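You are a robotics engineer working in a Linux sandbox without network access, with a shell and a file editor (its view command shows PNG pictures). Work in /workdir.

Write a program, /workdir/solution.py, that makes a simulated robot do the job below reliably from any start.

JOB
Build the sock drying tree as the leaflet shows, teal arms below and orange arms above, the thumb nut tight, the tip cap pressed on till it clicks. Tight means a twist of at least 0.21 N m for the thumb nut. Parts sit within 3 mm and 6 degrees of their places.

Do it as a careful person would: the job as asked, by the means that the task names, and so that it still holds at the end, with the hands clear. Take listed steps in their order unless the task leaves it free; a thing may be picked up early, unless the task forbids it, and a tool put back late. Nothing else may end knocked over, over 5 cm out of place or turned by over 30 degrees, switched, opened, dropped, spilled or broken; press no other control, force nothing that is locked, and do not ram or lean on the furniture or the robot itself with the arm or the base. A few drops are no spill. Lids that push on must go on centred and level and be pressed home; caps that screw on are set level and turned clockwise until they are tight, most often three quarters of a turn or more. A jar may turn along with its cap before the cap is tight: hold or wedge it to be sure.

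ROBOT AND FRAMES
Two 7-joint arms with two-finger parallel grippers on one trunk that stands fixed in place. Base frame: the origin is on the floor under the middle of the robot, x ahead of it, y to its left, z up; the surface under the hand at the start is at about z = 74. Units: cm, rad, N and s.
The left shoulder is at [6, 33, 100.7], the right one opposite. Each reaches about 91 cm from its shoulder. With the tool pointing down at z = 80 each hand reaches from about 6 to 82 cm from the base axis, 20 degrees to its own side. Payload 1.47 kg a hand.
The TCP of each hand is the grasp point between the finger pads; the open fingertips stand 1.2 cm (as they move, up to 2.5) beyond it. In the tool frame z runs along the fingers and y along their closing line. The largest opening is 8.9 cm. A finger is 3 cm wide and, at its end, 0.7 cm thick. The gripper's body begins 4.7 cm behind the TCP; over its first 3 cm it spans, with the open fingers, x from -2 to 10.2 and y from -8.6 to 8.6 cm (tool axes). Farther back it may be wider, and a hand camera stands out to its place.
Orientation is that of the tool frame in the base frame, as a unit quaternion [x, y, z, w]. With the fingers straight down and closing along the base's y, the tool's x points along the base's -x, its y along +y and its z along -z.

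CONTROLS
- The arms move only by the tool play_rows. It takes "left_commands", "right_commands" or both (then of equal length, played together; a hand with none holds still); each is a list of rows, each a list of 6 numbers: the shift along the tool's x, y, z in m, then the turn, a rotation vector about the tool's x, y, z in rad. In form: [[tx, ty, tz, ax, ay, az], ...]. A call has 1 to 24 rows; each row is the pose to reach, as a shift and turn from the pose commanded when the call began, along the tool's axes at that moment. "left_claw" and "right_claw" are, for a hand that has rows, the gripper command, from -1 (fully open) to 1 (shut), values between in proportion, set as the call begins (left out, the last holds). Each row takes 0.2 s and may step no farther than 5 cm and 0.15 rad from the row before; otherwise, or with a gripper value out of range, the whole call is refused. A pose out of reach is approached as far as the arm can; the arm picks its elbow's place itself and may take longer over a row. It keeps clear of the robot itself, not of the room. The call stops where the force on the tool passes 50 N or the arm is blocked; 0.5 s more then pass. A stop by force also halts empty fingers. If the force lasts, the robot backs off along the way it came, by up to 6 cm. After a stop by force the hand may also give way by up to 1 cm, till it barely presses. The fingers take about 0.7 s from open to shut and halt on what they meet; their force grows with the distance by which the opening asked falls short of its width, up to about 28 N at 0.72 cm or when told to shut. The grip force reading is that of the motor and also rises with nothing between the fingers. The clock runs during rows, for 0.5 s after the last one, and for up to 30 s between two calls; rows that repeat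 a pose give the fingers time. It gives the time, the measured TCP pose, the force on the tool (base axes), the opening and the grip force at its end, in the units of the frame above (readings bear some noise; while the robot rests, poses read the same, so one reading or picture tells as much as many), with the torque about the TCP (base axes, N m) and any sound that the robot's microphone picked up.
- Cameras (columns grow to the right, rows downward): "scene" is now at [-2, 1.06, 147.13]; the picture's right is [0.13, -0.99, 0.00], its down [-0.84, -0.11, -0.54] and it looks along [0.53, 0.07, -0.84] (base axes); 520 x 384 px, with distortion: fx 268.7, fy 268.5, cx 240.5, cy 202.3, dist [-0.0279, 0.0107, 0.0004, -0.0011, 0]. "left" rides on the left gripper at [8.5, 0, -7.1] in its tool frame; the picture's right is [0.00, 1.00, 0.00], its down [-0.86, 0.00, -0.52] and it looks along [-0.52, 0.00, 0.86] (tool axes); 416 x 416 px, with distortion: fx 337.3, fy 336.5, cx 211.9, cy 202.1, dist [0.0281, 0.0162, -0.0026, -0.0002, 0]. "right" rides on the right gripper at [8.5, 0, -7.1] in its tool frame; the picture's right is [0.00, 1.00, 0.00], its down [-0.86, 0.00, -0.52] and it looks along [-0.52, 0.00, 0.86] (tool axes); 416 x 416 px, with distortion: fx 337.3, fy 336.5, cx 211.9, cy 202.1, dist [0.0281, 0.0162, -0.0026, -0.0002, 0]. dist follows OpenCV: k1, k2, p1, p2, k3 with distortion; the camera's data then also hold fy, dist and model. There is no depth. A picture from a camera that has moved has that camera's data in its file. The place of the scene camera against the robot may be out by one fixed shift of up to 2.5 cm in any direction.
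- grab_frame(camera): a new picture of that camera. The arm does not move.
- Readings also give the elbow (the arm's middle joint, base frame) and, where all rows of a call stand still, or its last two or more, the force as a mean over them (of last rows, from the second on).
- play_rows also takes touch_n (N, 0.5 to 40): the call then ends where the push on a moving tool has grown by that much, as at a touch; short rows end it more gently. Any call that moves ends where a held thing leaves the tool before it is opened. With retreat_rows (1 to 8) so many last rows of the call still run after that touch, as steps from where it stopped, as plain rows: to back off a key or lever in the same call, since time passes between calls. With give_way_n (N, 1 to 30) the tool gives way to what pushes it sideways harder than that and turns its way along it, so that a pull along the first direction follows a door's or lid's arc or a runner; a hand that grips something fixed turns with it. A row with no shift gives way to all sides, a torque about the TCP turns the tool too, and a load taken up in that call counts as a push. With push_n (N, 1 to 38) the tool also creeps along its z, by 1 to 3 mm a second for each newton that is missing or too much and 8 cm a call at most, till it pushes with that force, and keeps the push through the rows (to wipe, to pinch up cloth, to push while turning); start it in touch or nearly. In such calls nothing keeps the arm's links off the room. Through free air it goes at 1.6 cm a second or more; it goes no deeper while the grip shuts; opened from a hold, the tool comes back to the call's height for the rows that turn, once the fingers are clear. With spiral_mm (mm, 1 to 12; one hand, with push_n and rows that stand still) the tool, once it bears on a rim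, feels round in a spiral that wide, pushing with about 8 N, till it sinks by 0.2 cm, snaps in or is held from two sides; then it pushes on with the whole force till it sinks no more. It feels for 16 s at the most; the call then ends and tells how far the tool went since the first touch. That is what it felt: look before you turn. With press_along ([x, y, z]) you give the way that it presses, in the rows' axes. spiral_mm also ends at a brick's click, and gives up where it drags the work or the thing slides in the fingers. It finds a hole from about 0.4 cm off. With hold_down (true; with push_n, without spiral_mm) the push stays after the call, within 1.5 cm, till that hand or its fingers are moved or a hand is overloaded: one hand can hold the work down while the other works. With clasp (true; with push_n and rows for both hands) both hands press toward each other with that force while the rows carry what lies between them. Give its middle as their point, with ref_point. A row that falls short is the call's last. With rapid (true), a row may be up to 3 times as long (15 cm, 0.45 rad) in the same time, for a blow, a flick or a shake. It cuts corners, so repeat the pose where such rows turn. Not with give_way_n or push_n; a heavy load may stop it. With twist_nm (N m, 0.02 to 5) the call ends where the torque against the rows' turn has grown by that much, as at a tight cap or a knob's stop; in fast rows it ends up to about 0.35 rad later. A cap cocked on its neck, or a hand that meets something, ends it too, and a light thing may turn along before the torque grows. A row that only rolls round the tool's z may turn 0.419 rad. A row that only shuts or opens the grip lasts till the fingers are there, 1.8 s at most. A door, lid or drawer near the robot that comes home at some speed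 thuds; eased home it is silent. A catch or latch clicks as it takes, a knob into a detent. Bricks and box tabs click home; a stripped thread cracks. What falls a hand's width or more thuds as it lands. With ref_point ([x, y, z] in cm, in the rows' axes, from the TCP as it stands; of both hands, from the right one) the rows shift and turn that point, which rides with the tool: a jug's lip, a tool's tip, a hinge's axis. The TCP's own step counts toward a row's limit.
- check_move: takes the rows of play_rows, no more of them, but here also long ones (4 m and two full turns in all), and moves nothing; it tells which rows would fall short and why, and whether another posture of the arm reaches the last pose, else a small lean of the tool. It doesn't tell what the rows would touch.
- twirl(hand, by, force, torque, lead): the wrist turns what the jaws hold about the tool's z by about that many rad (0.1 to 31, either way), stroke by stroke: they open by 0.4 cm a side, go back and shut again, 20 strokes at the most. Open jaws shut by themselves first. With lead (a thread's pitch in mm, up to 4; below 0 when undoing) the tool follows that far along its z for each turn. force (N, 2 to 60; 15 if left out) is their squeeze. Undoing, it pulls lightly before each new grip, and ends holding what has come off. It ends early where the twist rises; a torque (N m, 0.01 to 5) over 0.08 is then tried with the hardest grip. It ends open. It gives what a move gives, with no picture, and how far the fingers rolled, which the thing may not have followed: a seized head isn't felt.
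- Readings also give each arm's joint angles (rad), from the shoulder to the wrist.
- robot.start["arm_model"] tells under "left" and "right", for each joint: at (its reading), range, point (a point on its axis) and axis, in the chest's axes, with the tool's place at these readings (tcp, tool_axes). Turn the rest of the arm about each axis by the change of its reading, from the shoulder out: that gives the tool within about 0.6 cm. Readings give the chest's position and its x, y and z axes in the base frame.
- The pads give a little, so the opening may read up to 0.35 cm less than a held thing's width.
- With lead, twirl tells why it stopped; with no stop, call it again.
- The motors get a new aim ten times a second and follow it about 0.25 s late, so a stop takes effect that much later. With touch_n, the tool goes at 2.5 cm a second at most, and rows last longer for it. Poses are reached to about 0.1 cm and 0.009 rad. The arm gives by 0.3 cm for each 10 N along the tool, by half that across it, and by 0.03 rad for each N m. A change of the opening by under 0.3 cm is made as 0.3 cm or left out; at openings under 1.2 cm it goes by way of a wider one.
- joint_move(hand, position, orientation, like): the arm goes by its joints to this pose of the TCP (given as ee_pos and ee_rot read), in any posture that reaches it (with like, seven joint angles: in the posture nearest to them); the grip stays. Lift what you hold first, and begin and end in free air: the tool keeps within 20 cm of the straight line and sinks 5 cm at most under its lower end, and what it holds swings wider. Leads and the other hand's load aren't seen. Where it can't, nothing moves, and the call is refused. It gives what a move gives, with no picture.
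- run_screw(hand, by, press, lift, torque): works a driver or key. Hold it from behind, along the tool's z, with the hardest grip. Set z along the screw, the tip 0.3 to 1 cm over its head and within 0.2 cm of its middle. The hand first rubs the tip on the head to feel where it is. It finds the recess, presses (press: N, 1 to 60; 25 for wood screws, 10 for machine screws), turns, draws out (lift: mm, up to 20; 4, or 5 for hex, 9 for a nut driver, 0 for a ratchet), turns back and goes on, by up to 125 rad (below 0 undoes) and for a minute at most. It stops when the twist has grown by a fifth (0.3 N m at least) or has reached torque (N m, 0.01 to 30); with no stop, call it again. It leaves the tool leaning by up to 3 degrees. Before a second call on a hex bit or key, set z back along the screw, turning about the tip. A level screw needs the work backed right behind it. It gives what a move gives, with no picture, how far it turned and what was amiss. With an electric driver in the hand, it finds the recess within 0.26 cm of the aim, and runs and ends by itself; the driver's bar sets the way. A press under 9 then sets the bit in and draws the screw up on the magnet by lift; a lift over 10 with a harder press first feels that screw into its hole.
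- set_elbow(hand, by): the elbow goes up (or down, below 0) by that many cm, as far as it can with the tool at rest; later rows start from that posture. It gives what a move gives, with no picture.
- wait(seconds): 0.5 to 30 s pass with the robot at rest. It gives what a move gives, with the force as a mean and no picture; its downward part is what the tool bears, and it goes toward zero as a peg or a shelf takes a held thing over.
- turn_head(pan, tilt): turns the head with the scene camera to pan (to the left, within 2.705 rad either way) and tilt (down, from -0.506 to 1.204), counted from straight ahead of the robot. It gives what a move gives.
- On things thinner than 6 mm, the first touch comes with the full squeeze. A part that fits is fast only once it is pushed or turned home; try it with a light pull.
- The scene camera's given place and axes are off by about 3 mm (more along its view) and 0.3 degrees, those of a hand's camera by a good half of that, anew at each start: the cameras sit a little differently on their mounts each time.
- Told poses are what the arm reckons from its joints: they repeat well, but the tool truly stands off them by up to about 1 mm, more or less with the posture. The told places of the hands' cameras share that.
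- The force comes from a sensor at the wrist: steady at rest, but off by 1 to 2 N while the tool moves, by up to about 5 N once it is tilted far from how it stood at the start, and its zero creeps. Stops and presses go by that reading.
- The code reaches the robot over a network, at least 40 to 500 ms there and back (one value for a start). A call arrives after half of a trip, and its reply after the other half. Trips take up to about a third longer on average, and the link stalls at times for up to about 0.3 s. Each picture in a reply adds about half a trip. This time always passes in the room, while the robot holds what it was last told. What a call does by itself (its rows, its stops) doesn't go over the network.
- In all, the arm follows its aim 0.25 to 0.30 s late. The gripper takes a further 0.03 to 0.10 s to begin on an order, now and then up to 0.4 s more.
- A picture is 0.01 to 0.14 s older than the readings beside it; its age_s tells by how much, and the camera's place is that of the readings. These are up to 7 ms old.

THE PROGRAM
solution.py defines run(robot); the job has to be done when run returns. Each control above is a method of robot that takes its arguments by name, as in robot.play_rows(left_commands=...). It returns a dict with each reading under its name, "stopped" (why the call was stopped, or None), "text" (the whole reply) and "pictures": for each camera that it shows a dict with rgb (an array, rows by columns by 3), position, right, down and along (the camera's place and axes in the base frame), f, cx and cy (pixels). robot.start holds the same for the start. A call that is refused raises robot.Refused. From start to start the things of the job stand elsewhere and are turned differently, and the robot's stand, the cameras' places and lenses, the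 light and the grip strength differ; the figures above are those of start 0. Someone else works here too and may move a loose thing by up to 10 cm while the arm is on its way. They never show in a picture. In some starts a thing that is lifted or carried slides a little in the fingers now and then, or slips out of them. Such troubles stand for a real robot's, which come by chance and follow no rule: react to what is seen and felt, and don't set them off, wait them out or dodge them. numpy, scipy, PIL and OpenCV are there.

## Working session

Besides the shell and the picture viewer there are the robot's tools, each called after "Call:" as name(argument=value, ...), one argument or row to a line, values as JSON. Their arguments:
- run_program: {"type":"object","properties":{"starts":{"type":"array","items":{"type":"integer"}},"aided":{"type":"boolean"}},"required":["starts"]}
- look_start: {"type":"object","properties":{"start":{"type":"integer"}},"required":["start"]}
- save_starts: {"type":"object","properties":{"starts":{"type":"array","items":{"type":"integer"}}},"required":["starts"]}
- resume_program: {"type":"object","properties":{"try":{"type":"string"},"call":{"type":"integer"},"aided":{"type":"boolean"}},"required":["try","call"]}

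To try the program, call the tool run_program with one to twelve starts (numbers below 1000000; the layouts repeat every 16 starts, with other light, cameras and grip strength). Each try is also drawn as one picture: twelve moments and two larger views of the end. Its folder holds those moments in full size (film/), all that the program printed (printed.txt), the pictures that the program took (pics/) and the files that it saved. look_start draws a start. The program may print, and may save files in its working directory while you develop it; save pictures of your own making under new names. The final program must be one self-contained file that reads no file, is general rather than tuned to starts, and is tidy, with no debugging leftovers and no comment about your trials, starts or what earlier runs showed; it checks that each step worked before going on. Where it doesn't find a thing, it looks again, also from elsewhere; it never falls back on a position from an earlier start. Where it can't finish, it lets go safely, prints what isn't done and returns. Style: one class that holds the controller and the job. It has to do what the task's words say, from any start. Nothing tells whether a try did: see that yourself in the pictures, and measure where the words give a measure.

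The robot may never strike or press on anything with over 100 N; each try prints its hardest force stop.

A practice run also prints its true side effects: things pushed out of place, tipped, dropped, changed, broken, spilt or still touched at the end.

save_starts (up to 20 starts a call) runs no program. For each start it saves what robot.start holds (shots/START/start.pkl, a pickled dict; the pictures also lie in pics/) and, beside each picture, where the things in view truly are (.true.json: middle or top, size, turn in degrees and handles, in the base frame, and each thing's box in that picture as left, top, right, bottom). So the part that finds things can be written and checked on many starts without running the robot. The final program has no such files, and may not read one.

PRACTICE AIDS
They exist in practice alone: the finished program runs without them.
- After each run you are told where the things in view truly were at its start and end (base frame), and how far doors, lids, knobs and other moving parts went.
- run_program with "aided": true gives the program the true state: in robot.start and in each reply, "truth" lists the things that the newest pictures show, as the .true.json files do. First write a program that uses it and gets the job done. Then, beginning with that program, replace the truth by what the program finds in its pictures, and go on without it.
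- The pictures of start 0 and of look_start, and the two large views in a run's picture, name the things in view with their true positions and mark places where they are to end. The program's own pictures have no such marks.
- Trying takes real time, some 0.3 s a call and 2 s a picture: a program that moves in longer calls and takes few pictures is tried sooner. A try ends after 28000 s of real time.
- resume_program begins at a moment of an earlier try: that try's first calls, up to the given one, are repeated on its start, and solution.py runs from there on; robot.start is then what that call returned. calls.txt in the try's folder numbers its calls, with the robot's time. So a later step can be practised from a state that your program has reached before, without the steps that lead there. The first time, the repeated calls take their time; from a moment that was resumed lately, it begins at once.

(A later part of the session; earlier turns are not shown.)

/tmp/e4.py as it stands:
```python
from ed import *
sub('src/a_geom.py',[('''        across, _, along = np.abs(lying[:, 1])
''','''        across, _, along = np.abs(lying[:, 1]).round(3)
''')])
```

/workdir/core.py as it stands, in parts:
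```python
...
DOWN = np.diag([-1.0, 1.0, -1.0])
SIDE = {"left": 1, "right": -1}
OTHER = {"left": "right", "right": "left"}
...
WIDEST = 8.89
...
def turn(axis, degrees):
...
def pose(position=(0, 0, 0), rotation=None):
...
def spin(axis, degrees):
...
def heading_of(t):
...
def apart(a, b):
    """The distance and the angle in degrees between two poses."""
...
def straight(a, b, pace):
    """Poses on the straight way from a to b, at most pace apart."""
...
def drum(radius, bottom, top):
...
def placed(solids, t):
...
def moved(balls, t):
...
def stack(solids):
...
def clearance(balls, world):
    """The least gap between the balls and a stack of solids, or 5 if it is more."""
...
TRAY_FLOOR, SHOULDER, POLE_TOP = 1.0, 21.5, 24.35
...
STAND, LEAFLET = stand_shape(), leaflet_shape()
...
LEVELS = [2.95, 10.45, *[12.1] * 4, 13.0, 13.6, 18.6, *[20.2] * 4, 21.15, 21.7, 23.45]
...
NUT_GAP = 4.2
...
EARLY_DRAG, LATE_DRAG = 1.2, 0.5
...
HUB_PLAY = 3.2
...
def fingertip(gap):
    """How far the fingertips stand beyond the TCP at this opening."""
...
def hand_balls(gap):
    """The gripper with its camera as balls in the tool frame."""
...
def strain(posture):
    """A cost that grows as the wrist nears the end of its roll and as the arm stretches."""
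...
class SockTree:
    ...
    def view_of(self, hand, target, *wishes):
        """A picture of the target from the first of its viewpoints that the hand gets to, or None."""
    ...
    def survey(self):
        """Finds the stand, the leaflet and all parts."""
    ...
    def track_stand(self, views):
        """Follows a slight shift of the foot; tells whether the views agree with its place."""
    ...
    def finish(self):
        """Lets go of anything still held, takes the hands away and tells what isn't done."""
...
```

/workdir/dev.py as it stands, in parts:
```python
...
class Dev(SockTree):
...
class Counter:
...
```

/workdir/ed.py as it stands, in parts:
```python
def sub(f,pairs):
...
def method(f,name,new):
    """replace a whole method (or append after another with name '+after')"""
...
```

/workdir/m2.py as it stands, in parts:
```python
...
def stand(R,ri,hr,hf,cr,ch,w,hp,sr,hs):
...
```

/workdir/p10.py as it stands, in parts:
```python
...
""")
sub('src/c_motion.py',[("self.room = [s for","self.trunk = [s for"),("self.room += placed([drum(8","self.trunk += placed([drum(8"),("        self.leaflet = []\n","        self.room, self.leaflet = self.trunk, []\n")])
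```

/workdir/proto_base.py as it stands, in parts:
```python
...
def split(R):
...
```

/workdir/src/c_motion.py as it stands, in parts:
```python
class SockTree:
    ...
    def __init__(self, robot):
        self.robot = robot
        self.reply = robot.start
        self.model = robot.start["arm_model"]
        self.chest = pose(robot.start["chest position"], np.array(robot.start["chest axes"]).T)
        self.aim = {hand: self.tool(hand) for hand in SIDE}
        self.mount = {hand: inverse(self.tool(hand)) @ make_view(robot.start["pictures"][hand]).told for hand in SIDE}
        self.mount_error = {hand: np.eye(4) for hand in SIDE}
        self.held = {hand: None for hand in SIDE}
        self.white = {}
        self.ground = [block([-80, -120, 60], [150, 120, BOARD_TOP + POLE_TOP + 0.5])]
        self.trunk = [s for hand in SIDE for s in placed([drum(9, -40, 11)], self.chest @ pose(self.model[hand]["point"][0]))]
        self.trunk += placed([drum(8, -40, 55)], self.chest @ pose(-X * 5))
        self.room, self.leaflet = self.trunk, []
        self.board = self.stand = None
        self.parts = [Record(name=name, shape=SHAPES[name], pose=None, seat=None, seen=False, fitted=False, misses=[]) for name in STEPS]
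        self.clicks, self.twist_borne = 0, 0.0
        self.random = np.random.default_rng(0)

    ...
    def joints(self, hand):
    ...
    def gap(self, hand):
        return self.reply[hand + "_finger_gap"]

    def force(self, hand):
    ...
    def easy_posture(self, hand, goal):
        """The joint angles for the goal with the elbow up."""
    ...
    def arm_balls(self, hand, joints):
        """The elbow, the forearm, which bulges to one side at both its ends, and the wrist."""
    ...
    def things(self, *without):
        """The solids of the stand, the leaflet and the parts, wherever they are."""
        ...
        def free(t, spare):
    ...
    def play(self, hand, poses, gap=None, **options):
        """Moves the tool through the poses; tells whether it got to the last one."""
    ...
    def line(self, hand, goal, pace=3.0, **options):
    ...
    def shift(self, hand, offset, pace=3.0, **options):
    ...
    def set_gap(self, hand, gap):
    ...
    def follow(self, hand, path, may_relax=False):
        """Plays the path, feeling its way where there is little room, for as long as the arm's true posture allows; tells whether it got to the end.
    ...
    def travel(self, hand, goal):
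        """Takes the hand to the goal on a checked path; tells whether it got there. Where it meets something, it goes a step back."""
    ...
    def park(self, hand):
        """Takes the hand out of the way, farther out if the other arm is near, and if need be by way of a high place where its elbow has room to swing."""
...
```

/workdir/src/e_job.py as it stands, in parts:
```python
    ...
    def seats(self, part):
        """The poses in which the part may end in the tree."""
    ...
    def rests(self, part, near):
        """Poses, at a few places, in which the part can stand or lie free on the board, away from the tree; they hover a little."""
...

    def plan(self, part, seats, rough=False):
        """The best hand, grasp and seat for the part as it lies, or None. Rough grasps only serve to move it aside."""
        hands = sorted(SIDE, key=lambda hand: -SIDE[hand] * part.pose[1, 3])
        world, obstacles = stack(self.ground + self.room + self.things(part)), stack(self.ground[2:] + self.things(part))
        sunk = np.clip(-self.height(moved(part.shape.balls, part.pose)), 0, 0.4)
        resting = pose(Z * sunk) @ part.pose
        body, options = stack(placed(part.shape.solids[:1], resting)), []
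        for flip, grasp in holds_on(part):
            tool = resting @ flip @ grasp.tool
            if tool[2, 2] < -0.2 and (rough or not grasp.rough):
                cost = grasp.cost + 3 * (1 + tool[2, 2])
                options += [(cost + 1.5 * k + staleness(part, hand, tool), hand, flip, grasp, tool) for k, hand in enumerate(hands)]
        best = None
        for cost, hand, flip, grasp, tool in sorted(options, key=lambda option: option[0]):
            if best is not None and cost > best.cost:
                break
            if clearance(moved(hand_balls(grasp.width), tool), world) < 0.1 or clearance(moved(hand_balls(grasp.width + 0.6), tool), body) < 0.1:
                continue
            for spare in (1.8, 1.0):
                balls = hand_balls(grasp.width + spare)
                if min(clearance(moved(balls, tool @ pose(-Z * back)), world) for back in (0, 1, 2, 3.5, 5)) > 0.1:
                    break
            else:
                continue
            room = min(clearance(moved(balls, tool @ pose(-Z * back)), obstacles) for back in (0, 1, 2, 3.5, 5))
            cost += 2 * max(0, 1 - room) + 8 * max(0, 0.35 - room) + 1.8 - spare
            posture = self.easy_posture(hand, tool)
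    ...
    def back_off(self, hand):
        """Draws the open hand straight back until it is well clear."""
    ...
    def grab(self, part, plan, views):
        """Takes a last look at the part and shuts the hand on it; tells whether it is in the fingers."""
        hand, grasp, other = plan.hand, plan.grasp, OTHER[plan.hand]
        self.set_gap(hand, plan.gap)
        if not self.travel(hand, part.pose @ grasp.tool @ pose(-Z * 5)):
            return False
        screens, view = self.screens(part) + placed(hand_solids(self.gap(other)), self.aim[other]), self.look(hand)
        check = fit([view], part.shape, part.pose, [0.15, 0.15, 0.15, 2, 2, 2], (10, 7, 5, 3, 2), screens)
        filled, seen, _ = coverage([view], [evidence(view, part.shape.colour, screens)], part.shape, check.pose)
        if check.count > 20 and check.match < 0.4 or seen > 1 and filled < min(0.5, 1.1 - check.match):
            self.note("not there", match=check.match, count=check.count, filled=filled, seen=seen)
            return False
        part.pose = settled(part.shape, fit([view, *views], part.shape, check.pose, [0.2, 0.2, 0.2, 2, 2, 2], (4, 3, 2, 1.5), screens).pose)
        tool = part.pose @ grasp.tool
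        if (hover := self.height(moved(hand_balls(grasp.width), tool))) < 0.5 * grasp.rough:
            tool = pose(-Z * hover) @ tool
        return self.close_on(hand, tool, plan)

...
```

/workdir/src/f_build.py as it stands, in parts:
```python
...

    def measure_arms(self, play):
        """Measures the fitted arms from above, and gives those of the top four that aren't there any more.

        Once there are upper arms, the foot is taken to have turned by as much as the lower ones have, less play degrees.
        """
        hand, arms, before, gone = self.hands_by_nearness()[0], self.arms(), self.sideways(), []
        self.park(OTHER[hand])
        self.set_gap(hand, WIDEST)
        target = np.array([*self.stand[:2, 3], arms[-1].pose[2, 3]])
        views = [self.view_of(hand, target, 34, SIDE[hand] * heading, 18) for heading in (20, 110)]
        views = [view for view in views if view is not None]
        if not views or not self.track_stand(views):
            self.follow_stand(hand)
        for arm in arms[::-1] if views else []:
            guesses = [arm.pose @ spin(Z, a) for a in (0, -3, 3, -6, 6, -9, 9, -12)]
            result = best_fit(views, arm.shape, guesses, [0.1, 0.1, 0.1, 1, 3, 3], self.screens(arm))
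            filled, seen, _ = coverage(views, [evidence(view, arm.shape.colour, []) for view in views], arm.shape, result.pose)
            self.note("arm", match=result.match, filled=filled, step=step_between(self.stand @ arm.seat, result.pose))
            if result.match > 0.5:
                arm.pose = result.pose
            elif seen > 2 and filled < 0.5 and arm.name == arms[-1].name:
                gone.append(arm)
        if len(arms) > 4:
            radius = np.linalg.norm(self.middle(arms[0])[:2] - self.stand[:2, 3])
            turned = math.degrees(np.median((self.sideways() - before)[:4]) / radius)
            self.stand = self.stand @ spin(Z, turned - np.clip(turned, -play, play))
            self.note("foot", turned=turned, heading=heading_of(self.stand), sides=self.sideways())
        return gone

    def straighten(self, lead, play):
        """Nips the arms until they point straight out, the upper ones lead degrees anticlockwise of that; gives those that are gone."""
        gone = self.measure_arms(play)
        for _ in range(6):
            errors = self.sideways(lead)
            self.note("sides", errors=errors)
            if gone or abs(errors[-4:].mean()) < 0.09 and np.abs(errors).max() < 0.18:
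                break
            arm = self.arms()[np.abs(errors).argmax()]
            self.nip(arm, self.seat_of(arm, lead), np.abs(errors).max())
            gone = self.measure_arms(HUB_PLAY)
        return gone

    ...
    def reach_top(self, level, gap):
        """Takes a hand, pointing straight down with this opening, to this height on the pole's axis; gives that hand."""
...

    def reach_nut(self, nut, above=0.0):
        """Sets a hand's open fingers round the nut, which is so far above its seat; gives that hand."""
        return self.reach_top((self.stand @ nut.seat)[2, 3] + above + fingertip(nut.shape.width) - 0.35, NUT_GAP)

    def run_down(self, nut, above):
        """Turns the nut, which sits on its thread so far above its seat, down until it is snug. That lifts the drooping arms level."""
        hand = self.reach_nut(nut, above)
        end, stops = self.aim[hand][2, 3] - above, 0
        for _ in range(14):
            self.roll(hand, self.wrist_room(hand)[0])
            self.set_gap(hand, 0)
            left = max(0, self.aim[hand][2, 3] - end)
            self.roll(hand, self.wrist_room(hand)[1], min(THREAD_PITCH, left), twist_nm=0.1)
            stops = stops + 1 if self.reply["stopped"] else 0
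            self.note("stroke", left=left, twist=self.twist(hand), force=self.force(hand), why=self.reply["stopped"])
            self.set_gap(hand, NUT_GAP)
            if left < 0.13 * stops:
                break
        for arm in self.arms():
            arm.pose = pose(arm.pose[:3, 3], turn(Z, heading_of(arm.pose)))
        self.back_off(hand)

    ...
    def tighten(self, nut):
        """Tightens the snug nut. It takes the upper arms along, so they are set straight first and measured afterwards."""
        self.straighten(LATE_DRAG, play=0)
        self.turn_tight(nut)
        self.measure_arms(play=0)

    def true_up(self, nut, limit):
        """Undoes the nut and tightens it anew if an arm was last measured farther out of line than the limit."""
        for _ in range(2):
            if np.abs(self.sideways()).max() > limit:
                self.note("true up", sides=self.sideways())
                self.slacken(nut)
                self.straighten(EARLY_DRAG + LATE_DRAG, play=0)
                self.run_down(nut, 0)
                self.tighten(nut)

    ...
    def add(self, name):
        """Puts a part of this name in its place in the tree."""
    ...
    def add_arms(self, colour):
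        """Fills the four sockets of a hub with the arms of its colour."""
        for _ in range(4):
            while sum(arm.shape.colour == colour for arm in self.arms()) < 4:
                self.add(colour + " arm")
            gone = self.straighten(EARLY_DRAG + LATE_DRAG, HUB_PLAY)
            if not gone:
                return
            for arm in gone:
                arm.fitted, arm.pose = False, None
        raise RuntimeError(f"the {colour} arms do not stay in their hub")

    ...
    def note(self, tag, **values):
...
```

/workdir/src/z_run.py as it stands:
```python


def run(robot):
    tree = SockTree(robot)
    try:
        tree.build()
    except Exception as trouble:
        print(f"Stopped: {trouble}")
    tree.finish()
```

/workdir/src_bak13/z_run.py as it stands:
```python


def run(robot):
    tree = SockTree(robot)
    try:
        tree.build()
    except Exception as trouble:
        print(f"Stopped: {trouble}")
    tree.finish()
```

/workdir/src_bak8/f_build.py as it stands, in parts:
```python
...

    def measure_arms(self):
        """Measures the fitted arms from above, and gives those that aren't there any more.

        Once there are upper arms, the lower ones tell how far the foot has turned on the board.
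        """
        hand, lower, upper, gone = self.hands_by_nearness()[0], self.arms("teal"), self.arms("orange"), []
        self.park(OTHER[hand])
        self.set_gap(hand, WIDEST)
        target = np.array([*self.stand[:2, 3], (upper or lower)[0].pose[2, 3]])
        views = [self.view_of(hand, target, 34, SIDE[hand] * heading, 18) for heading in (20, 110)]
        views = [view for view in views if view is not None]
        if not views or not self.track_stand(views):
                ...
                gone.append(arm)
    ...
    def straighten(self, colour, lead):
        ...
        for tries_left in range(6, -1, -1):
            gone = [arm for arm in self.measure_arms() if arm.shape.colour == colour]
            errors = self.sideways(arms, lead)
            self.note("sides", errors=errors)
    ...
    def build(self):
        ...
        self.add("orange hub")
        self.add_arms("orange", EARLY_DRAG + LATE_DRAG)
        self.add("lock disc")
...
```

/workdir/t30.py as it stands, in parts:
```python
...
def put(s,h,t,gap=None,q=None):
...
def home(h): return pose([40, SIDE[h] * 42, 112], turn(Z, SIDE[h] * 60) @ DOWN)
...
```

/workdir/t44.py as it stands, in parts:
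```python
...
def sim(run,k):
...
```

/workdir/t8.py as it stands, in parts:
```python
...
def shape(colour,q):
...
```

```bash
cd /workdir && cat ed.py && grep -n "self.plan(\|self.pick(\|self.grab(" src/*.py && sed -n '/def holds(/,/def set_aside/p' src/e_job.py && sed -n '/^def fingertip/,/^def strain/p' src/a_geom.py && sed -n '/^def stand_shape/,/^def leaflet_shape/p;/^def clearance/,/^def hidden/p' src/a_geom.py
```

```text
def sub(f,pairs):
    s=open(f).read()
    for a,b in pairs:
        assert s.count(a)==1,(f,a,s.count(a))
        s=s.replace(a,b)
    open(f,'w').write(s)
def method(f,name,new):
    """replace a whole method (or append after another with name '+after')"""
    import re
    s=open(f).read(); add=name.startswith('+'); name=name.lstrip('+')
    m=re.search(r'^    def '+name+r'\(.*?(?=^    def |^    # ---|\Z)',s,re.S|re.M); assert m,name
    new=new.strip('\n')+'\n'; last=m.end()==len(s)
    body=(m.group(0).rstrip('\n')+'\n\n' if add else '')+(new if new.strip() else '')
    if body and not last: body+='\n'
    open(f,'w').write(s[:m.start()]+body+s[m.end():])
src/e_job.py:239:        if not self.grab(part, plan, [view for view in views if view.hand == hand]):
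src/e_job.py:371:        if not self.grab(part, plan, [view]):
src/e_job.py:384:        plan = self.plan(part, self.rests(part, self.middle(part)), rough=True)
src/e_job.py:385:        if plan is not None and self.pick(part, plan, views):
src/e_job.py:394:        plan = self.plan(part, self.seats(part))
src/e_job.py:396:            return plan if self.pick(part, plan, views) else None
src/e_job.py:398:        first = self.plan(part, self.rests(part, self.middle(part)), rough=True)
src/e_job.py:402:        elif self.pick(part, first, views):
src/f_build.py:167:        plan = self.plan(arm, [seat])
    def holds(self, hand):
        """Tells whether the hand still holds its part; one that has slipped out is expected below the hand."""
        part = self.held[hand]
        if part is not None and self.gap(hand) < 0.4:
            self.note("dropped", name=part.name, at=self.tool(hand)[:3, 3])
            self.held[hand], part.pose = None, self.tool(hand) @ part.grip
            part.pose[2, 3] = BOARD_TOP + 2
            self.back_off(hand)
        return self.held[hand] is not None

    def let_go(self, hand, seat):
        part = self.held[hand]
        self.set_gap(hand, self.gap(hand) + 1.2)
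        self.held[hand], part.pose = None, seat
        self.back_off(hand)

    def side_view(self, hand):
        """A picture by the other hand, across the arm that this hand holds; or None. The other hand goes back the way it came."""
        part, other, view = self.held[hand], OTHER[hand], None
        t = self.aim[hand] @ part.grip
        self.set_gap(other, WIDEST)
        self.park(other)
        tools = self.viewpoints(other, apply(t, part.grasp.pinch[:3, 3]), 28, handy(other, heading_of(t) + 90), 50, strict=True)
        start, path = self.aim[other], next(filter(None, (self.route(other, tool) for tool in tools)), None)
        if path is not None and self.follow(other, path):
            view = self.look(other)
            self.follow(other, [*path[::-1], start])
        self.park(other)
        return view

    def check_grip(self, hand, side=None):
        """Measures how the part sits in the fingers, between which it may have slid or turned; gives the hand's own view.

        side is a picture of it by the other hand.
        """
        part, view = self.held[hand], self.look(hand)
        view.load, pinch, guess = [], inverse(part.grasp.tool) @ part.grasp.pinch, view.tool @ part.grip
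        views, spread, about = [view], [0.1, 0.05, 0.15, 0.3, 2, 2 if part.shape.kind == "hub" else 0.2], view.tool @ pinch
        if part.grasp.rough:
            spread = [0.04 if side is None else 0.15] * 3 + [3] * 3
        if side is not None:
            side.load = placed(hand_solids(self.gap(hand)), view.tool)
            views.append(side)
        result = fit(views, part.shape, guess, spread, (8, 6, 4, 3, 2, 1.5), about=about)
        if result.match < 0.65 or part.grasp.rough and side is not None:
            slides = itertools.product((0, -0.35, 0.35, -0.7, 0.7), (0, -0.3, 0.3, 0.6, 0.9, 1.2), (0, -4, 4, -9, 9, -15, 15))
            guesses = [view.tool @ pose([x, 0, z]) @ pinch @ spin(Y, a) @ inverse(pinch) @ part.grip for x, z, a in slides]
            slid = best_fit(views, part.shape, guesses, spread, about=about)
            result = slid if slid.match > result.match + 0.15 else result
        part.grip, part.grip_known = inverse(view.tool) @ result.pose, result.match > 0.52
        view.load = placed(part.shape.solids, result.pose)
        self.note("grip", views=len(views), match=result.match, count=result.count, change=step_between(inverse(part.grasp.tool), part.grip))
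        return view

    def held_way(self, hand, seats):
        """The one of these seats that is easiest to fill with the part as it is held, or None."""
        part = self.held[hand]
        way = self.way_in(hand, part, Record(tool=inverse(part.grip), width=self.gap(hand)), seats, self.world(hand))
        return None if way is None else way[1]

    def put_down(self, hand):
        """Sets the held part down gently on a free spot or, failing that, on whatever is below it."""
        part = self.held[hand]
        rests = self.rests(part, self.aim[hand][:3, 3])
        for attempt in range(4):
            rest = self.held_way(hand, rests) if self.holds(hand) else None
            if rest is not None and self.travel(hand, pose(Z * 4) @ rest @ inverse(part.grip)) and self.holds(hand):
                self.check_grip(hand)
                self.line(hand, pose(Z * 4) @ rest @ inverse(part.grip))
                if self.arm_depth(hand, 4) == 4:
                    break
            rests = [other for other in rests if other is not rest]
            if attempt == 0:
                self.park(hand)
        if self.holds(hand):
            depth = self.arm_depth(hand, self.lowest(self.aim[hand], self.load_balls(hand), self.world(hand), 45))
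            if self.shift(hand, -Z * (depth - 0.3), 1.0, touch_n=5):
                self.shift(hand, -Z * 1.1, 0.15, touch_n=3)
        if self.holds(hand):
            self.let_go(hand, self.tool(hand) @ part.grip)
            self.note("put down", name=part.name, at=self.middle(part))

    def effort(self, hand, tool, world):
        """The cost of holding the tool at this pose in free air, pointing away from the hand's own side."""
        if SIDE[hand] * tool[1, 2] > -0.25 or tool[2, 2] > 0.1 or clearance(moved(hand_balls(5), tool), world) < 3:
            return math.inf
        posture = self.easy_posture(hand, tool)
        if posture is None or self.solve(hand, tool @ pose(-Z * 6), posture) is None or clearance(self.arm_balls(hand, posture), world) < 3:
            return math.inf
        return strain(posture) + tool[2, 2]

    def meeting(self, giver, part):
        """The plan by which the other hand takes over the held arm and fits it, with the arm's pose for that; or None."""
        taker, world = OTHER[giver], stack(self.ground + self.room + self.things())
        holder = stack(placed(hand_solids(self.gap(giver) + 1.2), inverse(part.grip)))
        clear = (grasp for grasp in sorted(grasps(part.shape), key=lambda grasp: grasp.cost) if not grasp.rough and
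                 min(clearance(moved(hand_balls(2.8), grasp.tool @ pose(-Z * back)), holder) for back in (0, 2.5, 5)) > 0.6)
        ways = ((grasp, self.way_in(taker, part, grasp, self.seats(part), world)) for grasp in clear)
        ways = itertools.islice(((grasp, way) for grasp, way in ways if way is not None), 20)
        for grasp, (_, seat) in sorted(ways, key=lambda pair: pair[0].cost + pair[1][0])[:5]:
            options = []
            for x, y, z, heading, roll in itertools.product((-4, 4), (-24, -17, 0, 17, 24), (14, 22, 31), range(0, 360, 30), range(0, 360, 45)):
                t = self.board @ pose([x, y, z], turn(Z, heading) @ turn(X, roll)) @ inverse(part.shape.solids[0].frame)
                cost = 0.06 * z + self.effort(giver, t @ inverse(part.grip), world)
                if cost < math.inf and clearance(moved(part.shape.balls, t), world) > 3:
                    options.append((cost + self.effort(taker, t @ grasp.tool, world), t))
            cost, t = min(options, key=lambda option: option[0], default=(math.inf, None))
            if cost < math.inf:
                return Record(hand=taker, grasp=grasp, gap=2.8, seat=seat, place=t)
        return None

    def hand_over(self, giver):
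        """Passes the held arm to the other hand, which takes it by its bar; gives that hand's plan, or None."""
        part = self.held[giver]
        plan = self.meeting(giver, part)
        self.note("meeting", at=plan and plan.place[:3, 3], grasp=plan and plan.grasp.tool[:3, 3])
        if plan is None:
            return None
        self.travel(giver, plan.place @ inverse(part.grip))
        if not self.holds(giver) or apart(self.aim[giver] @ part.grip, plan.place)[0] > 4:
            return None
        self.set_gap(plan.hand, plan.gap)
        near = self.travel(plan.hand, self.aim[giver] @ part.grip @ plan.grasp.tool @ pose(-Z * 6))
        view = self.check_grip(giver, self.look(plan.hand) if near else None)
        part.pose, view.load = view.tool @ part.grip, []
        if not self.grab(part, plan, [view]):
            part.pose = None
            self.park(plan.hand)
            return None
        self.take(part, plan)
        self.set_gap(giver, self.gap(giver) + 1.2)
        self.held[giver] = None
        self.back_off(giver)
        self.park(giver)
        return plan if self.holds(plan.hand) else None

    def set_aside(self, part, views):
def fingertip(gap):
    """How far the fingertips stand beyond the TCP at this opening."""
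    return math.sqrt(5.5 ** 2 - (gap / 2 - 0.9) ** 2) - 3.0


def knuckle(gap):
    """The bend in the outer link of a finger at this opening, in the tool frame."""
    return [0, 3.5, -9.1] + 0.9 * turn(X, -23) @ [0, gap / 2 - 0.9, fingertip(gap) + 3.0]


def finger_boxes(gap):
    """The lower and upper corners of the boxes that the fingers fill, in the tool frame."""
    tip, pad, (_, y, z) = fingertip(gap), gap / 2, knuckle(gap)
    steps = (1.5, pad + 0.7, tip - 1.2, tip), (1.5, pad + 1.5, tip - 4.5, tip - 1), (1.4, pad + 2.8, tip - 6.5, tip - 4), (0.9, y + 0.7, -9, z + 0.7)
    return [([-half, a, start], [half, b, end]) for half, out, start, end in steps for a, b in ((pad, out), (-out, -pad))]


# The gripper's body and camera: boxes in the tool frame, each with the radius of its corners.
BODY = [([-2.1, -5, -6.65], [3.1, 5, -4.65], 1.0), ([-2.8, -5.1, -10.6], [3.5, 5.1, -5.7], 1.5), ([-3.9, -5.1, -17], [4.0, 5.1, -9], 2.5),
        ([-5.7, -2, -12.2], [-2, 2, -7.8], 1.0), ([6.9, -1.6, -10.1], [11, 1.6, -6.2], 1.0), ([3, -1.5, -13], [9.5, 1.5, -8.5], 1.5)]
BODY_BALLS = np.vstack([balls_in(*box) for box in BODY])


def hand_solids(gap):
    """The gripper with its camera and the wrist as solids in the tool frame."""
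    return [block(*box[:2]) for box in finger_boxes(gap) + BODY] + [drum(6, -33, -17)]


@functools.lru_cache(maxsize=64)
def hand_balls(gap):
    """The gripper with its camera as balls in the tool frame."""
    corners = [[x, y * side, fingertip(gap), 0] for x in (-1.5, 1.5) for y in (gap / 2, gap / 2 + 0.6) for side in (1, -1)]
    fingers = [balls_in(low, high, np.subtract(high, low).min() / 2) for low, high in finger_boxes(gap)]
    link = np.linspace([*knuckle(gap), 0.8], [0, gap / 2 + 1.5, fingertip(gap) - 5, 0.9], 5)
    return np.vstack([corners, *fingers, link, link * [1, -1, 1, 1], BODY_BALLS])


def strain(posture):
def clearance(balls, world):
    """The least gap between the balls and a stack of solids, or 5 if it is more."""
    centres, reach = world.frames[:, :3, 3], np.einsum("mij,mj->mi", np.abs(world.frames[:, :3, :3]), world.half) + 5
    low, high = (balls[:, :3] - balls[:, 3:]).min(0), (balls[:, :3] + balls[:, 3:]).max(0)
    near = ((centres + reach > low) & (centres - reach < high)).all(1)
    q = np.abs((balls[:, :3] - centres[near, None]) @ world.frames[near, :3, :3])
    drums = world.round[near]
    q[drums, :, 0] = np.hypot(q[drums, :, 0], q[drums, :, 1])
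    q[drums, :, 1] = 0
    q -= world.half[near, None]
    gaps = np.linalg.norm(np.maximum(q, 0), axis=2) + np.minimum(q.max(2), 0) - balls[:, 3]
    return gaps.min(initial=5.0)


def hidden(points, eye, solids):
def stand_shape():
    """The foot with its pole: the origin is on the board, under the pole."""
    pole = [-0.59, -0.59, 2.95], [0.59, 0.59, SHOULDER]
    rim = [s for a in range(0, 360, 18) for s in placed([block([8.0, -1.33, 0], [8.4, 1.33, 2.2])], spin(Z, a))]
    return Record(kind="stand", profile=wall(0.38, SHOULDER, POLE_TOP - 0.3),
                  edges=np.vstack([ring(8.42, 2.25, 1), ring(8.03, 2.25, 1, -1), box_edges(*pole, skip=(2, -1)), ring(0.29, POLE_TOP, 1)]),
                  solids=[drum(8.4, 0, TRAY_FLOOR), *rim, drum(1.77, 0, 2.95), block(*pole), drum(0.3, SHOULDER, POLE_TOP - 0.05)])


def leaflet_shape():
```

```bash
cd /workdir && cat > p11.py <<'E'
from ed import *
f='src/e_job.py'
sub(f,[('''    def plan(self, part, seats, rough=False):
        """The best hand, grasp and seat for the part as it lies, or None. Rough grasps only serve to move it aside."""''',
'''    def plan(self, part, seats, rough=False, barred=()):
        """The best hand, grasp and seat for the part as it lies, or None.

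        Rough grasps only serve to move it aside. barred lists pairs of a hand and a tool pose that are not to be used.
        """'''),
('''            if best is not None and cost > best.cost:
                break
''','''            if best is not None and cost > best.cost:
                break
            if any(used == hand and sum(apart(tool, t)) < 2 for used, t in barred):
                continue
'''),
('''        hand, grasp, other = plan.hand, plan.grasp, OTHER[plan.hand]
        self.set_gap(hand, plan.gap)
        if not self.travel(hand, part.pose @ grasp.tool @ pose(-Z * 5)):
            return False
''','''        hand, grasp, other = plan.hand, plan.grasp, OTHER[plan.hand]
'''),
('''        self.park(OTHER[hand])
        if not self.grab(''','''        if not self.grab('''),
('''        if not self.grab(part, plan, [view]):''','''        if not self.travel(plan.hand, part.pose @ plan.grasp.tool @ pose(-Z * 5)) or not self.grab(part, plan, [view]):'''),
('''        plan = self.plan(part, self.rests(''','''        plan = self.approach(part, self.rests('''),
('''        plan = self.plan(part, self.seats(part))''','''        plan = self.approach(part, self.seats(part))'''),
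('''        first = self.plan(''','''        first = self.approach('''),
])
method(f,'+plan','''
    def approach(self, part, seats, rough=False):
        """Takes an open hand to just short of the part, by the best plan for which there is a way; gives that plan, or None."""
        barred = []
        while len(barred) < 8 and (plan := self.plan(part, seats, rough, barred)):
            tool = part.pose @ plan.flip @ plan.grasp.tool
            self.park(OTHER[plan.hand])
            self.set_gap(plan.hand, plan.gap)
            if self.travel(plan.hand, tool @ pose(-Z * 5)):
                return plan
            self.note("barred", name=part.name, hand=plan.hand, axis=tool[:3, 2])
            barred.append((plan.hand, tool))
        return None
''')
f='src/f_build.py'
method(f,'reach_nut','''
    def foot_holds(self, hand):
        """Tool poses, the best first, with the shut fingertips 2 cm over the foot's tray, clear of the tree and of a hand that turns the nut."""
        balls, options = hand_balls(0), []
        swing = placed([drum(13, POLE_TOP, 60)], self.stand)
        world, obstacles = self.world(hand), stack(self.ground[2:] + self.things()[len(STAND.solids):] + swing)
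        for heading, aside, slant, roll in itertools.product(range(15, 166, 15), (-30, 0, 30), (45, 55, 65), range(-135, 136, 45)):
            side = self.stand @ spin(Z, SIDE[hand] * heading)
            touch = side @ pose(turn(Z, aside) @ [4.5, 0, TRAY_FLOOR], turn(Y, slant) @ DOWN @ turn(Z, roll)) @ pose(-Z * fingertip(0))
            placed_balls = moved(balls, touch)
            hover = pose(Z * (self.stand[2, 3] + TRAY_FLOOR + 2 - (placed_balls[:, 2] - placed_balls[:, 3]).min())) @ touch
            ways = [pose(-Z * 1.6) @ hover, *(hover @ pose(-Z * back) for back in (0, 2.5, 5, 7.5, 10))]
            if clearance(moved(balls, ways[0]), world) > 0.35 and (room := min(clearance(moved(balls, t), obstacles) for t in ways)) > 1:
                postures = [self.easy_posture(hand, t) for t in (ways[0], ways[-1])]
                if all(q is not None and q[3] < 2.6 and clearance(self.arm_balls(hand, q), world) > 2 for q in postures):
                    options.append((strain(postures[0]) - min(room, 2.5) + 0.02 * slant, hover))
        return [hover for _, hover in sorted(options, key=lambda option: option[0])]

    def hold_foot(self, hand):
        """Presses the foot down on the board, so that it can't turn along with the nut; tells whether it does."""
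        self.set_gap(hand, 0)
        for hover in self.foot_holds(hand)[:8]:
            if self.travel(hand, hover @ pose(-Z * 10)) and self.follow(hand, straight(self.aim[hand], hover, 2.0)):
                zero = self.force(hand)[2]
                self.shift(hand, -Z * 2.4, 0.25, touch_n=4)
                self.play(hand, [self.aim[hand]] * 6, push_n=float(14 + zero), hold_down=True, press_along=(-self.aim[hand][2, :3]).tolist())
                self.note("hold", zero=zero, force=self.force(hand), step=self.tool(hand)[:3, 3] - hover[:3, 3], axis=hover[:3, 2], why=self.reply["stopped"])
                return True
        self.note("no hold")
        self.park(hand)
        return False

    def reach_nut(self, nut, above=0.0):
        """Sets a hand's open fingers round the nut, which is so far above its seat, and holds the foot with the other; gives the first."""
        hand = self.reach_top((self.stand @ nut.seat)[2, 3] + above + fingertip(nut.shape.width) - 0.35, NUT_GAP)
        self.foot_free = not self.hold_foot(OTHER[hand])
        return hand

    def leave_nut(self, hand):
        """Takes this hand away from the nut, and the other from the foot."""
        self.back_off(hand)
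        if not self.foot_free:
            self.note("leave", force=self.force(OTHER[hand]), step=self.tool(OTHER[hand])[:3, 3] - self.aim[OTHER[hand]][:3, 3])
            self.shift(OTHER[hand], Z * 2.4, 1.0)
            self.line(OTHER[hand], self.aim[OTHER[hand]] @ pose(-Z * 10), 2.0)
            self.park(OTHER[hand])
''')
sub(f,[('''            arm.pose = pose(arm.pose[:3, 3], turn(Z, heading_of(arm.pose)))
        self.back_off(hand)''','''            arm.pose = pose(arm.pose[:3, 3], turn(Z, heading_of(arm.pose)))
        self.leave_nut(hand)'''),
('''                break
        self.back_off(hand)

    def slacken''','''                break
        self.leave_nut(hand)

    def slacken'''),
('''        self.set_gap(hand, NUT_GAP)
        self.back_off(hand)

    def tighten''','''        self.set_gap(hand, NUT_GAP)
        self.leave_nut(hand)

    def tighten'''),
('''    def measure_arms(self, play):''','''    def measure_arms(self):'''),
('''by as much as the lower ones have, less play degrees.''','''by as much as the lower ones have, less their hub's play
        unless the nut has just been turned with the foot free.'''),
('''            self.stand = self.stand @ spin(Z, turned - np.clip(turned, -play, play))''',
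'''            play, self.foot_free = 0 if self.foot_free else HUB_PLAY, False
            self.stand = self.stand @ spin(Z, turned - np.clip(turned, -play, play))'''),
('''    def straighten(self, lead, play):''','''    def straighten(self, lead):'''),
('''self.measure_arms(play)\n''','''self.measure_arms()\n'''),
('''            gone = self.measure_arms(HUB_PLAY)''','''            gone = self.measure_arms()'''),
('''self.straighten(LATE_DRAG, play=0)''','''self.straighten(LATE_DRAG)'''),
('''self.measure_arms(play=0)''','''self.measure_arms()'''),
('''EARLY_DRAG + LATE_DRAG, play=0)''','''EARLY_DRAG + LATE_DRAG)'''),
('''                self.measure_arms(HUB_PLAY)''','''                self.measure_arms()'''),
('''EARLY_DRAG + LATE_DRAG, HUB_PLAY)''','''EARLY_DRAG + LATE_DRAG)'''),
])
sub('src/c_motion.py',[('self.clicks, self.twist_borne = 0, 0.0','self.clicks, self.twist_borne, self.foot_free = 0, 0.0, False')])
E
python3 p11.py && python3 mk.py e4.py && cat > t98.py <<'E'
import t44
from t44 import *
runs={}
for d in sorted(glob.glob('runs/04[4-9]_*/state_15.pk')+glob.glob('runs/05[0-3]_*/state_15.pk')):
    r=d.split('/')[1]; runs[int(r.split('start')[1])%16]=r
seen=set()
for k,r in sorted(runs.items()):
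  for hand in SIDE:
    s=sim(r,15); s.trunk=getattr(s,'trunk',[]); key=(*s.stand[:2,3].round(0),hand)
    if key in seen: continue
    seen.add(key); s.note=lambda *a,**k:None
    for h in SIDE: put(s,h,home(h),WIDEST)
    s.hands_by_nearness=lambda:[hand]; s.trim=lambda h,g:s.line(h,g)
    nut=s.parts[-2]; s.reach_top((s.stand @ nut.seat)[2, 3]+2.1,NUT_GAP)
    o=OTHER[hand]; s.reply[o+'_finger_gap']=0; t=time.time(); H=s.foot_holds(o); t=time.time()-t
    res=None
    for i,hv in enumerate(H[:8]):
        if s.travel(o,hv@pose(-Z*10)) and s.follow(o,straight(s.aim[o],hv,2.0)):
            ob=stack(s.ground[2:] + s.things()[len(STAND.solids):])
            res=(i,hv[:3,2],hv[:3,0],round(clearance(moved(hand_balls(0),hv),ob),1),round(clearance(s.arm_balls(o,s.joints(o)),s.world(o)),1),s.joints(o)); break
    print(k,s.stand[:2,3],o,len(H),round(t,1),*(res or ['NONE']))
E
python3 t98.py 2>&1 | grep -v joint_move; grep -n "self.plan(\|s.plan(" dev.py
```

```text
0 [44.87  3.13] right 22 2.5 0 [-0.41  0.71 -0.57] [0.87 0.5  0.  ] 2.3 4.9 [ 0.07  0.68  0.29  1.8   0.86  1.13 -0.77]
0 [44.87  3.13] left 24 2.5 0 [-0.41 -0.71 -0.57] [ 0.87 -0.5   0.  ] 2.2 4.8 [-0.01  0.64  0.23  1.85  0.82  1.21 -0.85]
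1 [39.71  8.2 ] right 19 2.5 0 [-0.58  0.58 -0.57] [ 0.79  0.21 -0.58] 2.2 5.0 [0.17 0.7  0.32 1.74 0.74 1.23 0.01]
1 [39.71  8.2 ] left 31 2.6 0 [-0.64 -0.64 -0.42] [ 0.71 -0.29 -0.64] 2.5 4.8 [-0.04  0.65  0.13  1.81  0.7   1.58 -0.24]
2 [49.86  8.18] right 23 2.5 0 [-0.58  0.58 -0.57] [ 0.79  0.21 -0.58] 2.3 5.0 [0.2  1.01 0.24 1.18 0.66 1.46 0.13]
2 [49.86  8.18] left 21 2.5 0 [-0.41 -0.71 -0.57] [ 0.87 -0.5   0.  ] 2.2 5.0 [-0.05  0.75  0.16  1.64  0.75  1.35 -0.84]
3 [44.84  8.24] right 26 2.4 0 [-0.58  0.58 -0.57] [ 0.79  0.21 -0.58] 2.3 5.0 [0.19 0.84 0.27 1.49 0.69 1.33 0.06]
3 [44.84  8.24] left 19 2.4 0 [-0.58 -0.58 -0.57] [ 0.79 -0.21 -0.58] 2.3 5.0 [-0.01  0.71  0.14  1.67  0.62  1.48 -0.16]
4 [49.77 -1.77] right 22 2.2 0 [-0.58  0.58 -0.57] [ 0.79  0.21 -0.58] 2.2 5.0 [ 0.08  0.89  0.16  1.35  0.64  1.53 -0.02]
4 [49.77 -1.77] left 21 2.3 0 [-0.58 -0.58 -0.57] [ 0.79 -0.21 -0.58] 2.3 5.0 [0.13 0.93 0.19 1.31 0.65 1.5  0.03]
6 [39.81  3.27] right 19 2.5 0 [-0.58  0.58 -0.57] [ 0.79  0.21 -0.58] 2.3 4.8 [ 0.1   0.65  0.28  1.81  0.72  1.27 -0.06]
6 [39.81  3.27] left 34 2.5 0 [-0.64 -0.64 -0.42] [ 0.71 -0.29 -0.64] 2.4 4.9 [ 0.01  0.67  0.18  1.78  0.75  1.52 -0.18]
9 [49.82  3.18] right 22 2.3 0 [-0.58  0.58 -0.57] [ 0.79  0.21 -0.58] 2.3 5.0 [0.14 0.94 0.2  1.29 0.65 1.49 0.05]
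9 [49.82  3.18] left 21 2.6 0 [-0.58 -0.58 -0.57] [ 0.79 -0.21 -0.58] 2.3 5.0 [ 0.07  0.89  0.15  1.36  0.64  1.54 -0.04]
13 [39.75 -6.65] right 25 2.7 0 [-0.41  0.71 -0.57] [0.87 0.5  0.  ] 2.2 4.6 [-0.06  0.5   0.21  2.08  0.84  1.19 -0.95]
13 [39.75 -6.65] left 26 2.5 0 [-0.58 -0.58 -0.57] [ 0.79 -0.21 -0.58] 2.3 4.9 [ 0.15  0.68  0.31  1.76  0.73  1.24 -0.01]
15 [39.86 -1.7 ] right 23 2.6 0 [-0.41  0.71 -0.57] [0.87 0.5  0.  ] 2.3 4.6 [-0.    0.53  0.27  2.05  0.89  1.12 -0.9 ]
15 [39.86 -1.7 ] left 29 2.7 0 [-0.58 -0.58 -0.57] [ 0.79 -0.21 -0.58] 2.3 4.8 [ 0.08  0.64  0.27  1.83  0.71  1.29 -0.08]
```

```bash
cd /workdir && cat > e10.py <<'E'
def run(robot):
    s=Dev(Counter(robot)); s.SAVE=False
    s.survey(); st=s.stand.copy()
    nut=s.parts[-2]; nut.seat=pose(Z*(LEVELS[14]+.7))
    for hand in SIDE:
        s.hands_by_nearness=lambda:[hand]; o=OTHER[hand]
        s.reach_nut(nut,1.0); print('free',s.foot_free)
        for a in (1.5,-1.5): s.roll(hand,a); print(s.force(o),s.tool(o)[:3,3],s.reply['stopped'])
        s.set_gap(hand,6); s.reply=s.robot.wait(seconds=3); print(s.force(o),s.tool(o)[:3,3])
        s.leave_nut(hand); print(s.tool(o)[:3,3])
        s.set_gap(hand,WIDEST); s.track_stand([s.view_of(hand,s.stand[:3,3]+Z*12,30,SIDE[hand]*a,20) for a in (20,110)]); print('moved',s.stand[:3,3]-st[:3,3])
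    s.finish()
E
python3 mk.py e10.py
```

```text
(no output)
```

Call:
run_program(
  starts=[216,212],
  aided=true,
)

```text
start 216: the program crashed; ended at 168 s after 91 calls; force stops 0; side effects: tree foot is still touched; picture: runs/056_start216/film.png
truly, at the start (base frame, cm): long spacer middle [56.0, 19.1, 77.7], turned 140.0 degrees; teal hub middle [49.3, 36.7, 76.0], turned -90.0 degrees; teal clip arm middle [55.8, 30.2, 75.7], turned -102.0 degrees; teal clip arm middle [31.8, 28.3, 77.5], turned 90.0 degrees; teal clip arm middle [37.5, 47.1, 74.5], turned -169.0 degrees; teal clip arm middle [53.6, 45.0, 75.7], turned -162.0 degrees; lock disc middle [49.3, 27.7, 76.3], turned -90.0 degrees; short spacer middle [57.1, -6.4, 75.4], turned 97.0 degrees; orange hub middle [56.2, -33.4, 75.5], turned 119.0 degrees; orange clip arm middle [27.1, -21.4, 77.5], turned 89.0 degrees; orange clip arm middle [31.8, -20.3, 77.5], turned -90.0 degrees; orange clip arm middle [38.7, -33.3, 76.9], turned 157.0 degrees; orange clip arm middle [35.2, -21.8, 77.5], turned 77.0 degrees; lock disc middle [49.3, -21.3, 76.3], turned -90.0 degrees; thumb nut middle [30.3, 18.6, 75.9], turned -17.0 degrees; yellow tip cap middle [24.2, -11.8, 76.2], turned -123.0 degrees
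truly, at the end (base frame, cm): long spacer middle [56.0, 19.1, 77.7], turned 140.0 degrees; teal hub middle [49.3, 36.7, 76.0], turned -90.0 degrees; teal clip arm middle [55.8, 30.2, 75.7], turned -102.0 degrees; teal clip arm middle [31.8, 28.3, 77.5], turned 90.0 degrees; teal clip arm middle [37.5, 47.1, 74.5], turned -169.0 degrees; teal clip arm middle [53.6, 45.0, 75.7], turned -162.0 degrees; lock disc middle [49.3, 27.7, 76.3], turned -90.0 degrees; orange clip arm middle [27.1, -21.4, 77.5], turned 89.0 degrees; orange clip arm middle [31.8, -20.3, 77.5], turned -90.0 degrees; orange clip arm middle [38.7, -33.3, 76.9], turned 157.0 degrees; orange clip arm middle [35.2, -21.8, 77.5], turned 77.0 degrees; lock disc middle [49.3, -21.3, 76.3], turned -90.0 degrees; thumb nut middle [30.3, 18.6, 75.9], turned -17.0 degrees; yellow tip cap middle [24.2, -11.8, 76.2], turned -123.0 degrees; weighted tree foot middle [39.8, 3.2, 87.4], turned -90.0 degrees; sock tree work board middle [38.8, 3.2, 76.2], turned -90.0 degrees
Traceback (most recent call last):
  File "solution.py", line 2266, in run
    s.reach_nut(nut,1.0); print('free',s.foot_free)
    ~~~~~~~~~~~^^^^^^^^^
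  File "solution.py", line 1981, in reach_nut
    self.foot_free = not self.hold_foot(OTHER[hand])
                         ~~~~~~~~~~~~~~^^^^^^^^^^^^^
  File "solution.py", line 1972, in hold_foot
    self.note("hold", zero=zero, force=self.force(hand), step=self.tool(hand)[:3, 3] - hover[:3, 3], axis=hover[:3, 2], why=self.reply["stopped"])
    ~~~~~~~~~^^^^^^^^^^^^^^^^^^^^^^^^^^^^^^^^^^^^^^^^^^^^^^^^^^^^^^^^^^^^^^^^^^^^^^^^^^^^^^^^^^^^^^^^^^^^^^^^^^^^^^^^^^^^^^^^^^^^^^^^^^^^^^^^^^^^^
  File "solution.py", line 2210, in note
    print(f' {time.time()-T0:.0f}/{time.process_time():.0f}',tag,' '.join(f'{n}={f(n,v)}' for n,v in k.items()))
                                                                 ~~~~~~~~^^^^^^^^^^^^^^^^^^^^^^^^^^^^^^^^^^^^^^
  File "solution.py", line 2210, in <genexpr>
    print(f' {time.time()-T0:.0f}/{time.process_time():.0f}',tag,' '.join(f'{n}={f(n,v)}' for n,v in k.items()))
                                                                                 ~^^^^^
  File "solution.py", line 2205, in f
    if n in('step','change','error'): v=np.array(v)*[1,1,1,57.3,57.3,57.3]
                                        ~~~~~~~~~~~^~~~~~~~~~~~~~~~~~~~~~~
ValueError: operands could not be broadcast together with shapes (3,) (6,)

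start 212: the program crashed; ended at 147 s after 85 calls; force stops 0; side effects: tree foot is still touched; picture: runs/056_start212/film.png
truly, at the start (base frame, cm): long spacer middle [66.2, -7.1, 77.7], turned -31.0 degrees; teal hub middle [47.1, 37.5, 75.9], turned -82.0 degrees; teal clip arm middle [37.3, 23.3, 77.5], turned 90.0 degrees; teal clip arm middle [41.8, 23.3, 77.5], turned 90.0 degrees; teal clip arm middle [46.3, 23.3, 77.5], turned 90.0 degrees; teal clip arm middle [50.8, 23.3, 77.5], turned 90.0 degrees; lock disc middle [59.3, 22.7, 76.3], turned -90.0 degrees; short spacer middle [66.9, 0.4, 76.5], turned -127.0 degrees; orange hub middle [55.8, -36.2, 76.0], turned -149.0 degrees; orange clip arm middle [37.3, -25.3, 77.5], turned -90.0 degrees; orange clip arm middle [41.8, -25.3, 77.5], turned -90.0 degrees; orange clip arm middle [46.3, -25.3, 77.5], turned -90.0 degrees; orange clip arm middle [50.8, -25.3, 77.5], turned -90.0 degrees; lock disc middle [59.3, -26.3, 76.3], turned -90.0 degrees; thumb nut middle [35.2, -3.5, 75.9], turned -6.0 degrees; yellow tip cap middle [35.0, 5.0, 76.2], turned 171.0 degrees
truly, at the end (base frame, cm): long spacer middle [66.2, -7.1, 77.7], turned -31.0 degrees; teal hub middle [47.1, 37.5, 75.9], turned -82.0 degrees; teal clip arm middle [37.3, 23.3, 77.5], turned 90.0 degrees; teal clip arm middle [41.8, 23.3, 77.5], turned 90.0 degrees; teal clip arm middle [46.3, 23.3, 77.5], turned 90.0 degrees; teal clip arm middle [50.8, 23.3, 77.5], turned 90.0 degrees; lock disc middle [59.3, 22.7, 76.3], turned -90.0 degrees; short spacer middle [66.9, 0.4, 76.5], turned -127.0 degrees; orange hub middle [55.8, -36.2, 76.0], turned -149.0 degrees; orange clip arm middle [37.3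, -25.3, 77.5], turned -90.0 degrees; orange clip arm middle [41.8, -25.3, 77.5], turned -90.0 degrees; orange clip arm middle [46.3, -25.3, 77.5], turned -90.0 degrees; orange clip arm middle [50.8, -25.3, 77.5], turned -90.0 degrees; lock disc middle [59.3, -26.3, 76.3], turned -90.0 degrees; thumb nut middle [35.2, -3.5, 75.9], turned -6.0 degrees; yellow tip cap middle [35.0, 5.0, 76.2], turned 171.0 degrees
Traceback (most recent call last):
  File "solution.py", line 2266, in run
    s.reach_nut(nut,1.0); print('free',s.foot_free)
    ~~~~~~~~~~~^^^^^^^^^
  File "solution.py", line 1981, in reach_nut
    self.foot_free = not self.hold_foot(OTHER[hand])
                         ~~~~~~~~~~~~~~^^^^^^^^^^^^^
  File "solution.py", line 1972, in hold_foot
    self.note("hold", zero=zero, force=self.force(hand), step=self.tool(hand)[:3, 3] - hover[:3, 3], axis=hover[:3, 2], why=self.reply["stopped"])
    ~~~~~~~~~^^^^^^^^^^^^^^^^^^^^^^^^^^^^^^^^^^^^^^^^^^^^^^^^^^^^^^^^^^^^^^^^^^^^^^^^^^^^^^^^^^^^^^^^^^^^^^^^^^^^^^^^^^^^^^^^^^^^^^^^^^^^^^^^^^^^^
  File "solution.py", line 2210, in note
    print(f' {time.time()-T0:.0f}/{time.process_time():.0f}',tag,' '.join(f'{n}={f(n,v)}' for n,v in k.items()))
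                                                                 ~~~~~~~~^^^^^^^^^^^^^^^^^^^^^^^^^^^^^^^^^^^^^^
  File "solution.py", line 2210, in <genexpr>
    print(f' {time.time()-T0:.0f}/{time.process_time():.0f}',tag,' '.join(f'{n}={f(n,v)}' for n,v in k.items()))
                                                                                 ~^^^^^
  File "solution.py", line 2205, in f
    if n in('step','change','error'): v=np.array(v)*[1,1,1,57.3,57.3,57.3]
                                        ~~~~~~~~~~~^~~~~~~~~~~~~~~~~~~~~~~
ValueError: operands could not be broadcast together with shapes (3,) (6,)
```

```bash
cd /workdir && cat > p12.py <<'E'
from ed import *
f='src/f_build.py'
method(f,'hold_foot','''
    def hold_foot(self, hand):
        """Presses the foot down on the board, so that it can't turn along with the nut; tells whether it does."""
        self.set_gap(hand, 0)
        for hover in self.foot_holds(hand)[:8]:
            if self.travel(hand, hover @ pose(-Z * 10)) and self.follow(hand, straight(self.aim[hand], hover, 2.0)):
                zero = self.force(hand)[2]
                self.shift(hand, -Z * 2.4, 0.25, touch_n=4)
                self.note("touch foot", zero=zero, force=self.force(hand), got=self.tool(hand)[:3, 3] - hover[:3, 3])
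                self.play(hand, [self.aim[hand]] * 6, push_n=float(14 + zero), hold_down=True, press_along=(-self.aim[hand][2, :3]).tolist())
                self.note("hold", force=self.force(hand), got=self.tool(hand)[:3, 3] - hover[:3, 3], axis=hover[:3, 2], why=self.reply["stopped"])
                if self.force(hand)[2] > zero + 5:
                    return True
                self.free_foot(hand)
        self.note("no hold")
        self.park(hand)
        return False

    def free_foot(self, hand):
        self.note("leave", force=self.force(hand), got=self.tool(hand)[:3, 3] - self.aim[hand][:3, 3])
        self.shift(hand, Z * 2.4, 1.0)
        self.note("lifted", force=self.force(hand), at=self.tool(hand)[:3, 3])
        self.line(hand, self.aim[hand] @ pose(-Z * 10), 2.0)
        self.park(hand)
''')
method(f,'leave_nut','''
    def leave_nut(self, hand):
        """Takes this hand away from the nut, and the other from the foot."""
        self.back_off(hand)
        if not self.foot_free:
            self.free_foot(OTHER[hand])
''')
E
python3 p12.py && python3 mk.py e10.py
```

```text
(no output)
```

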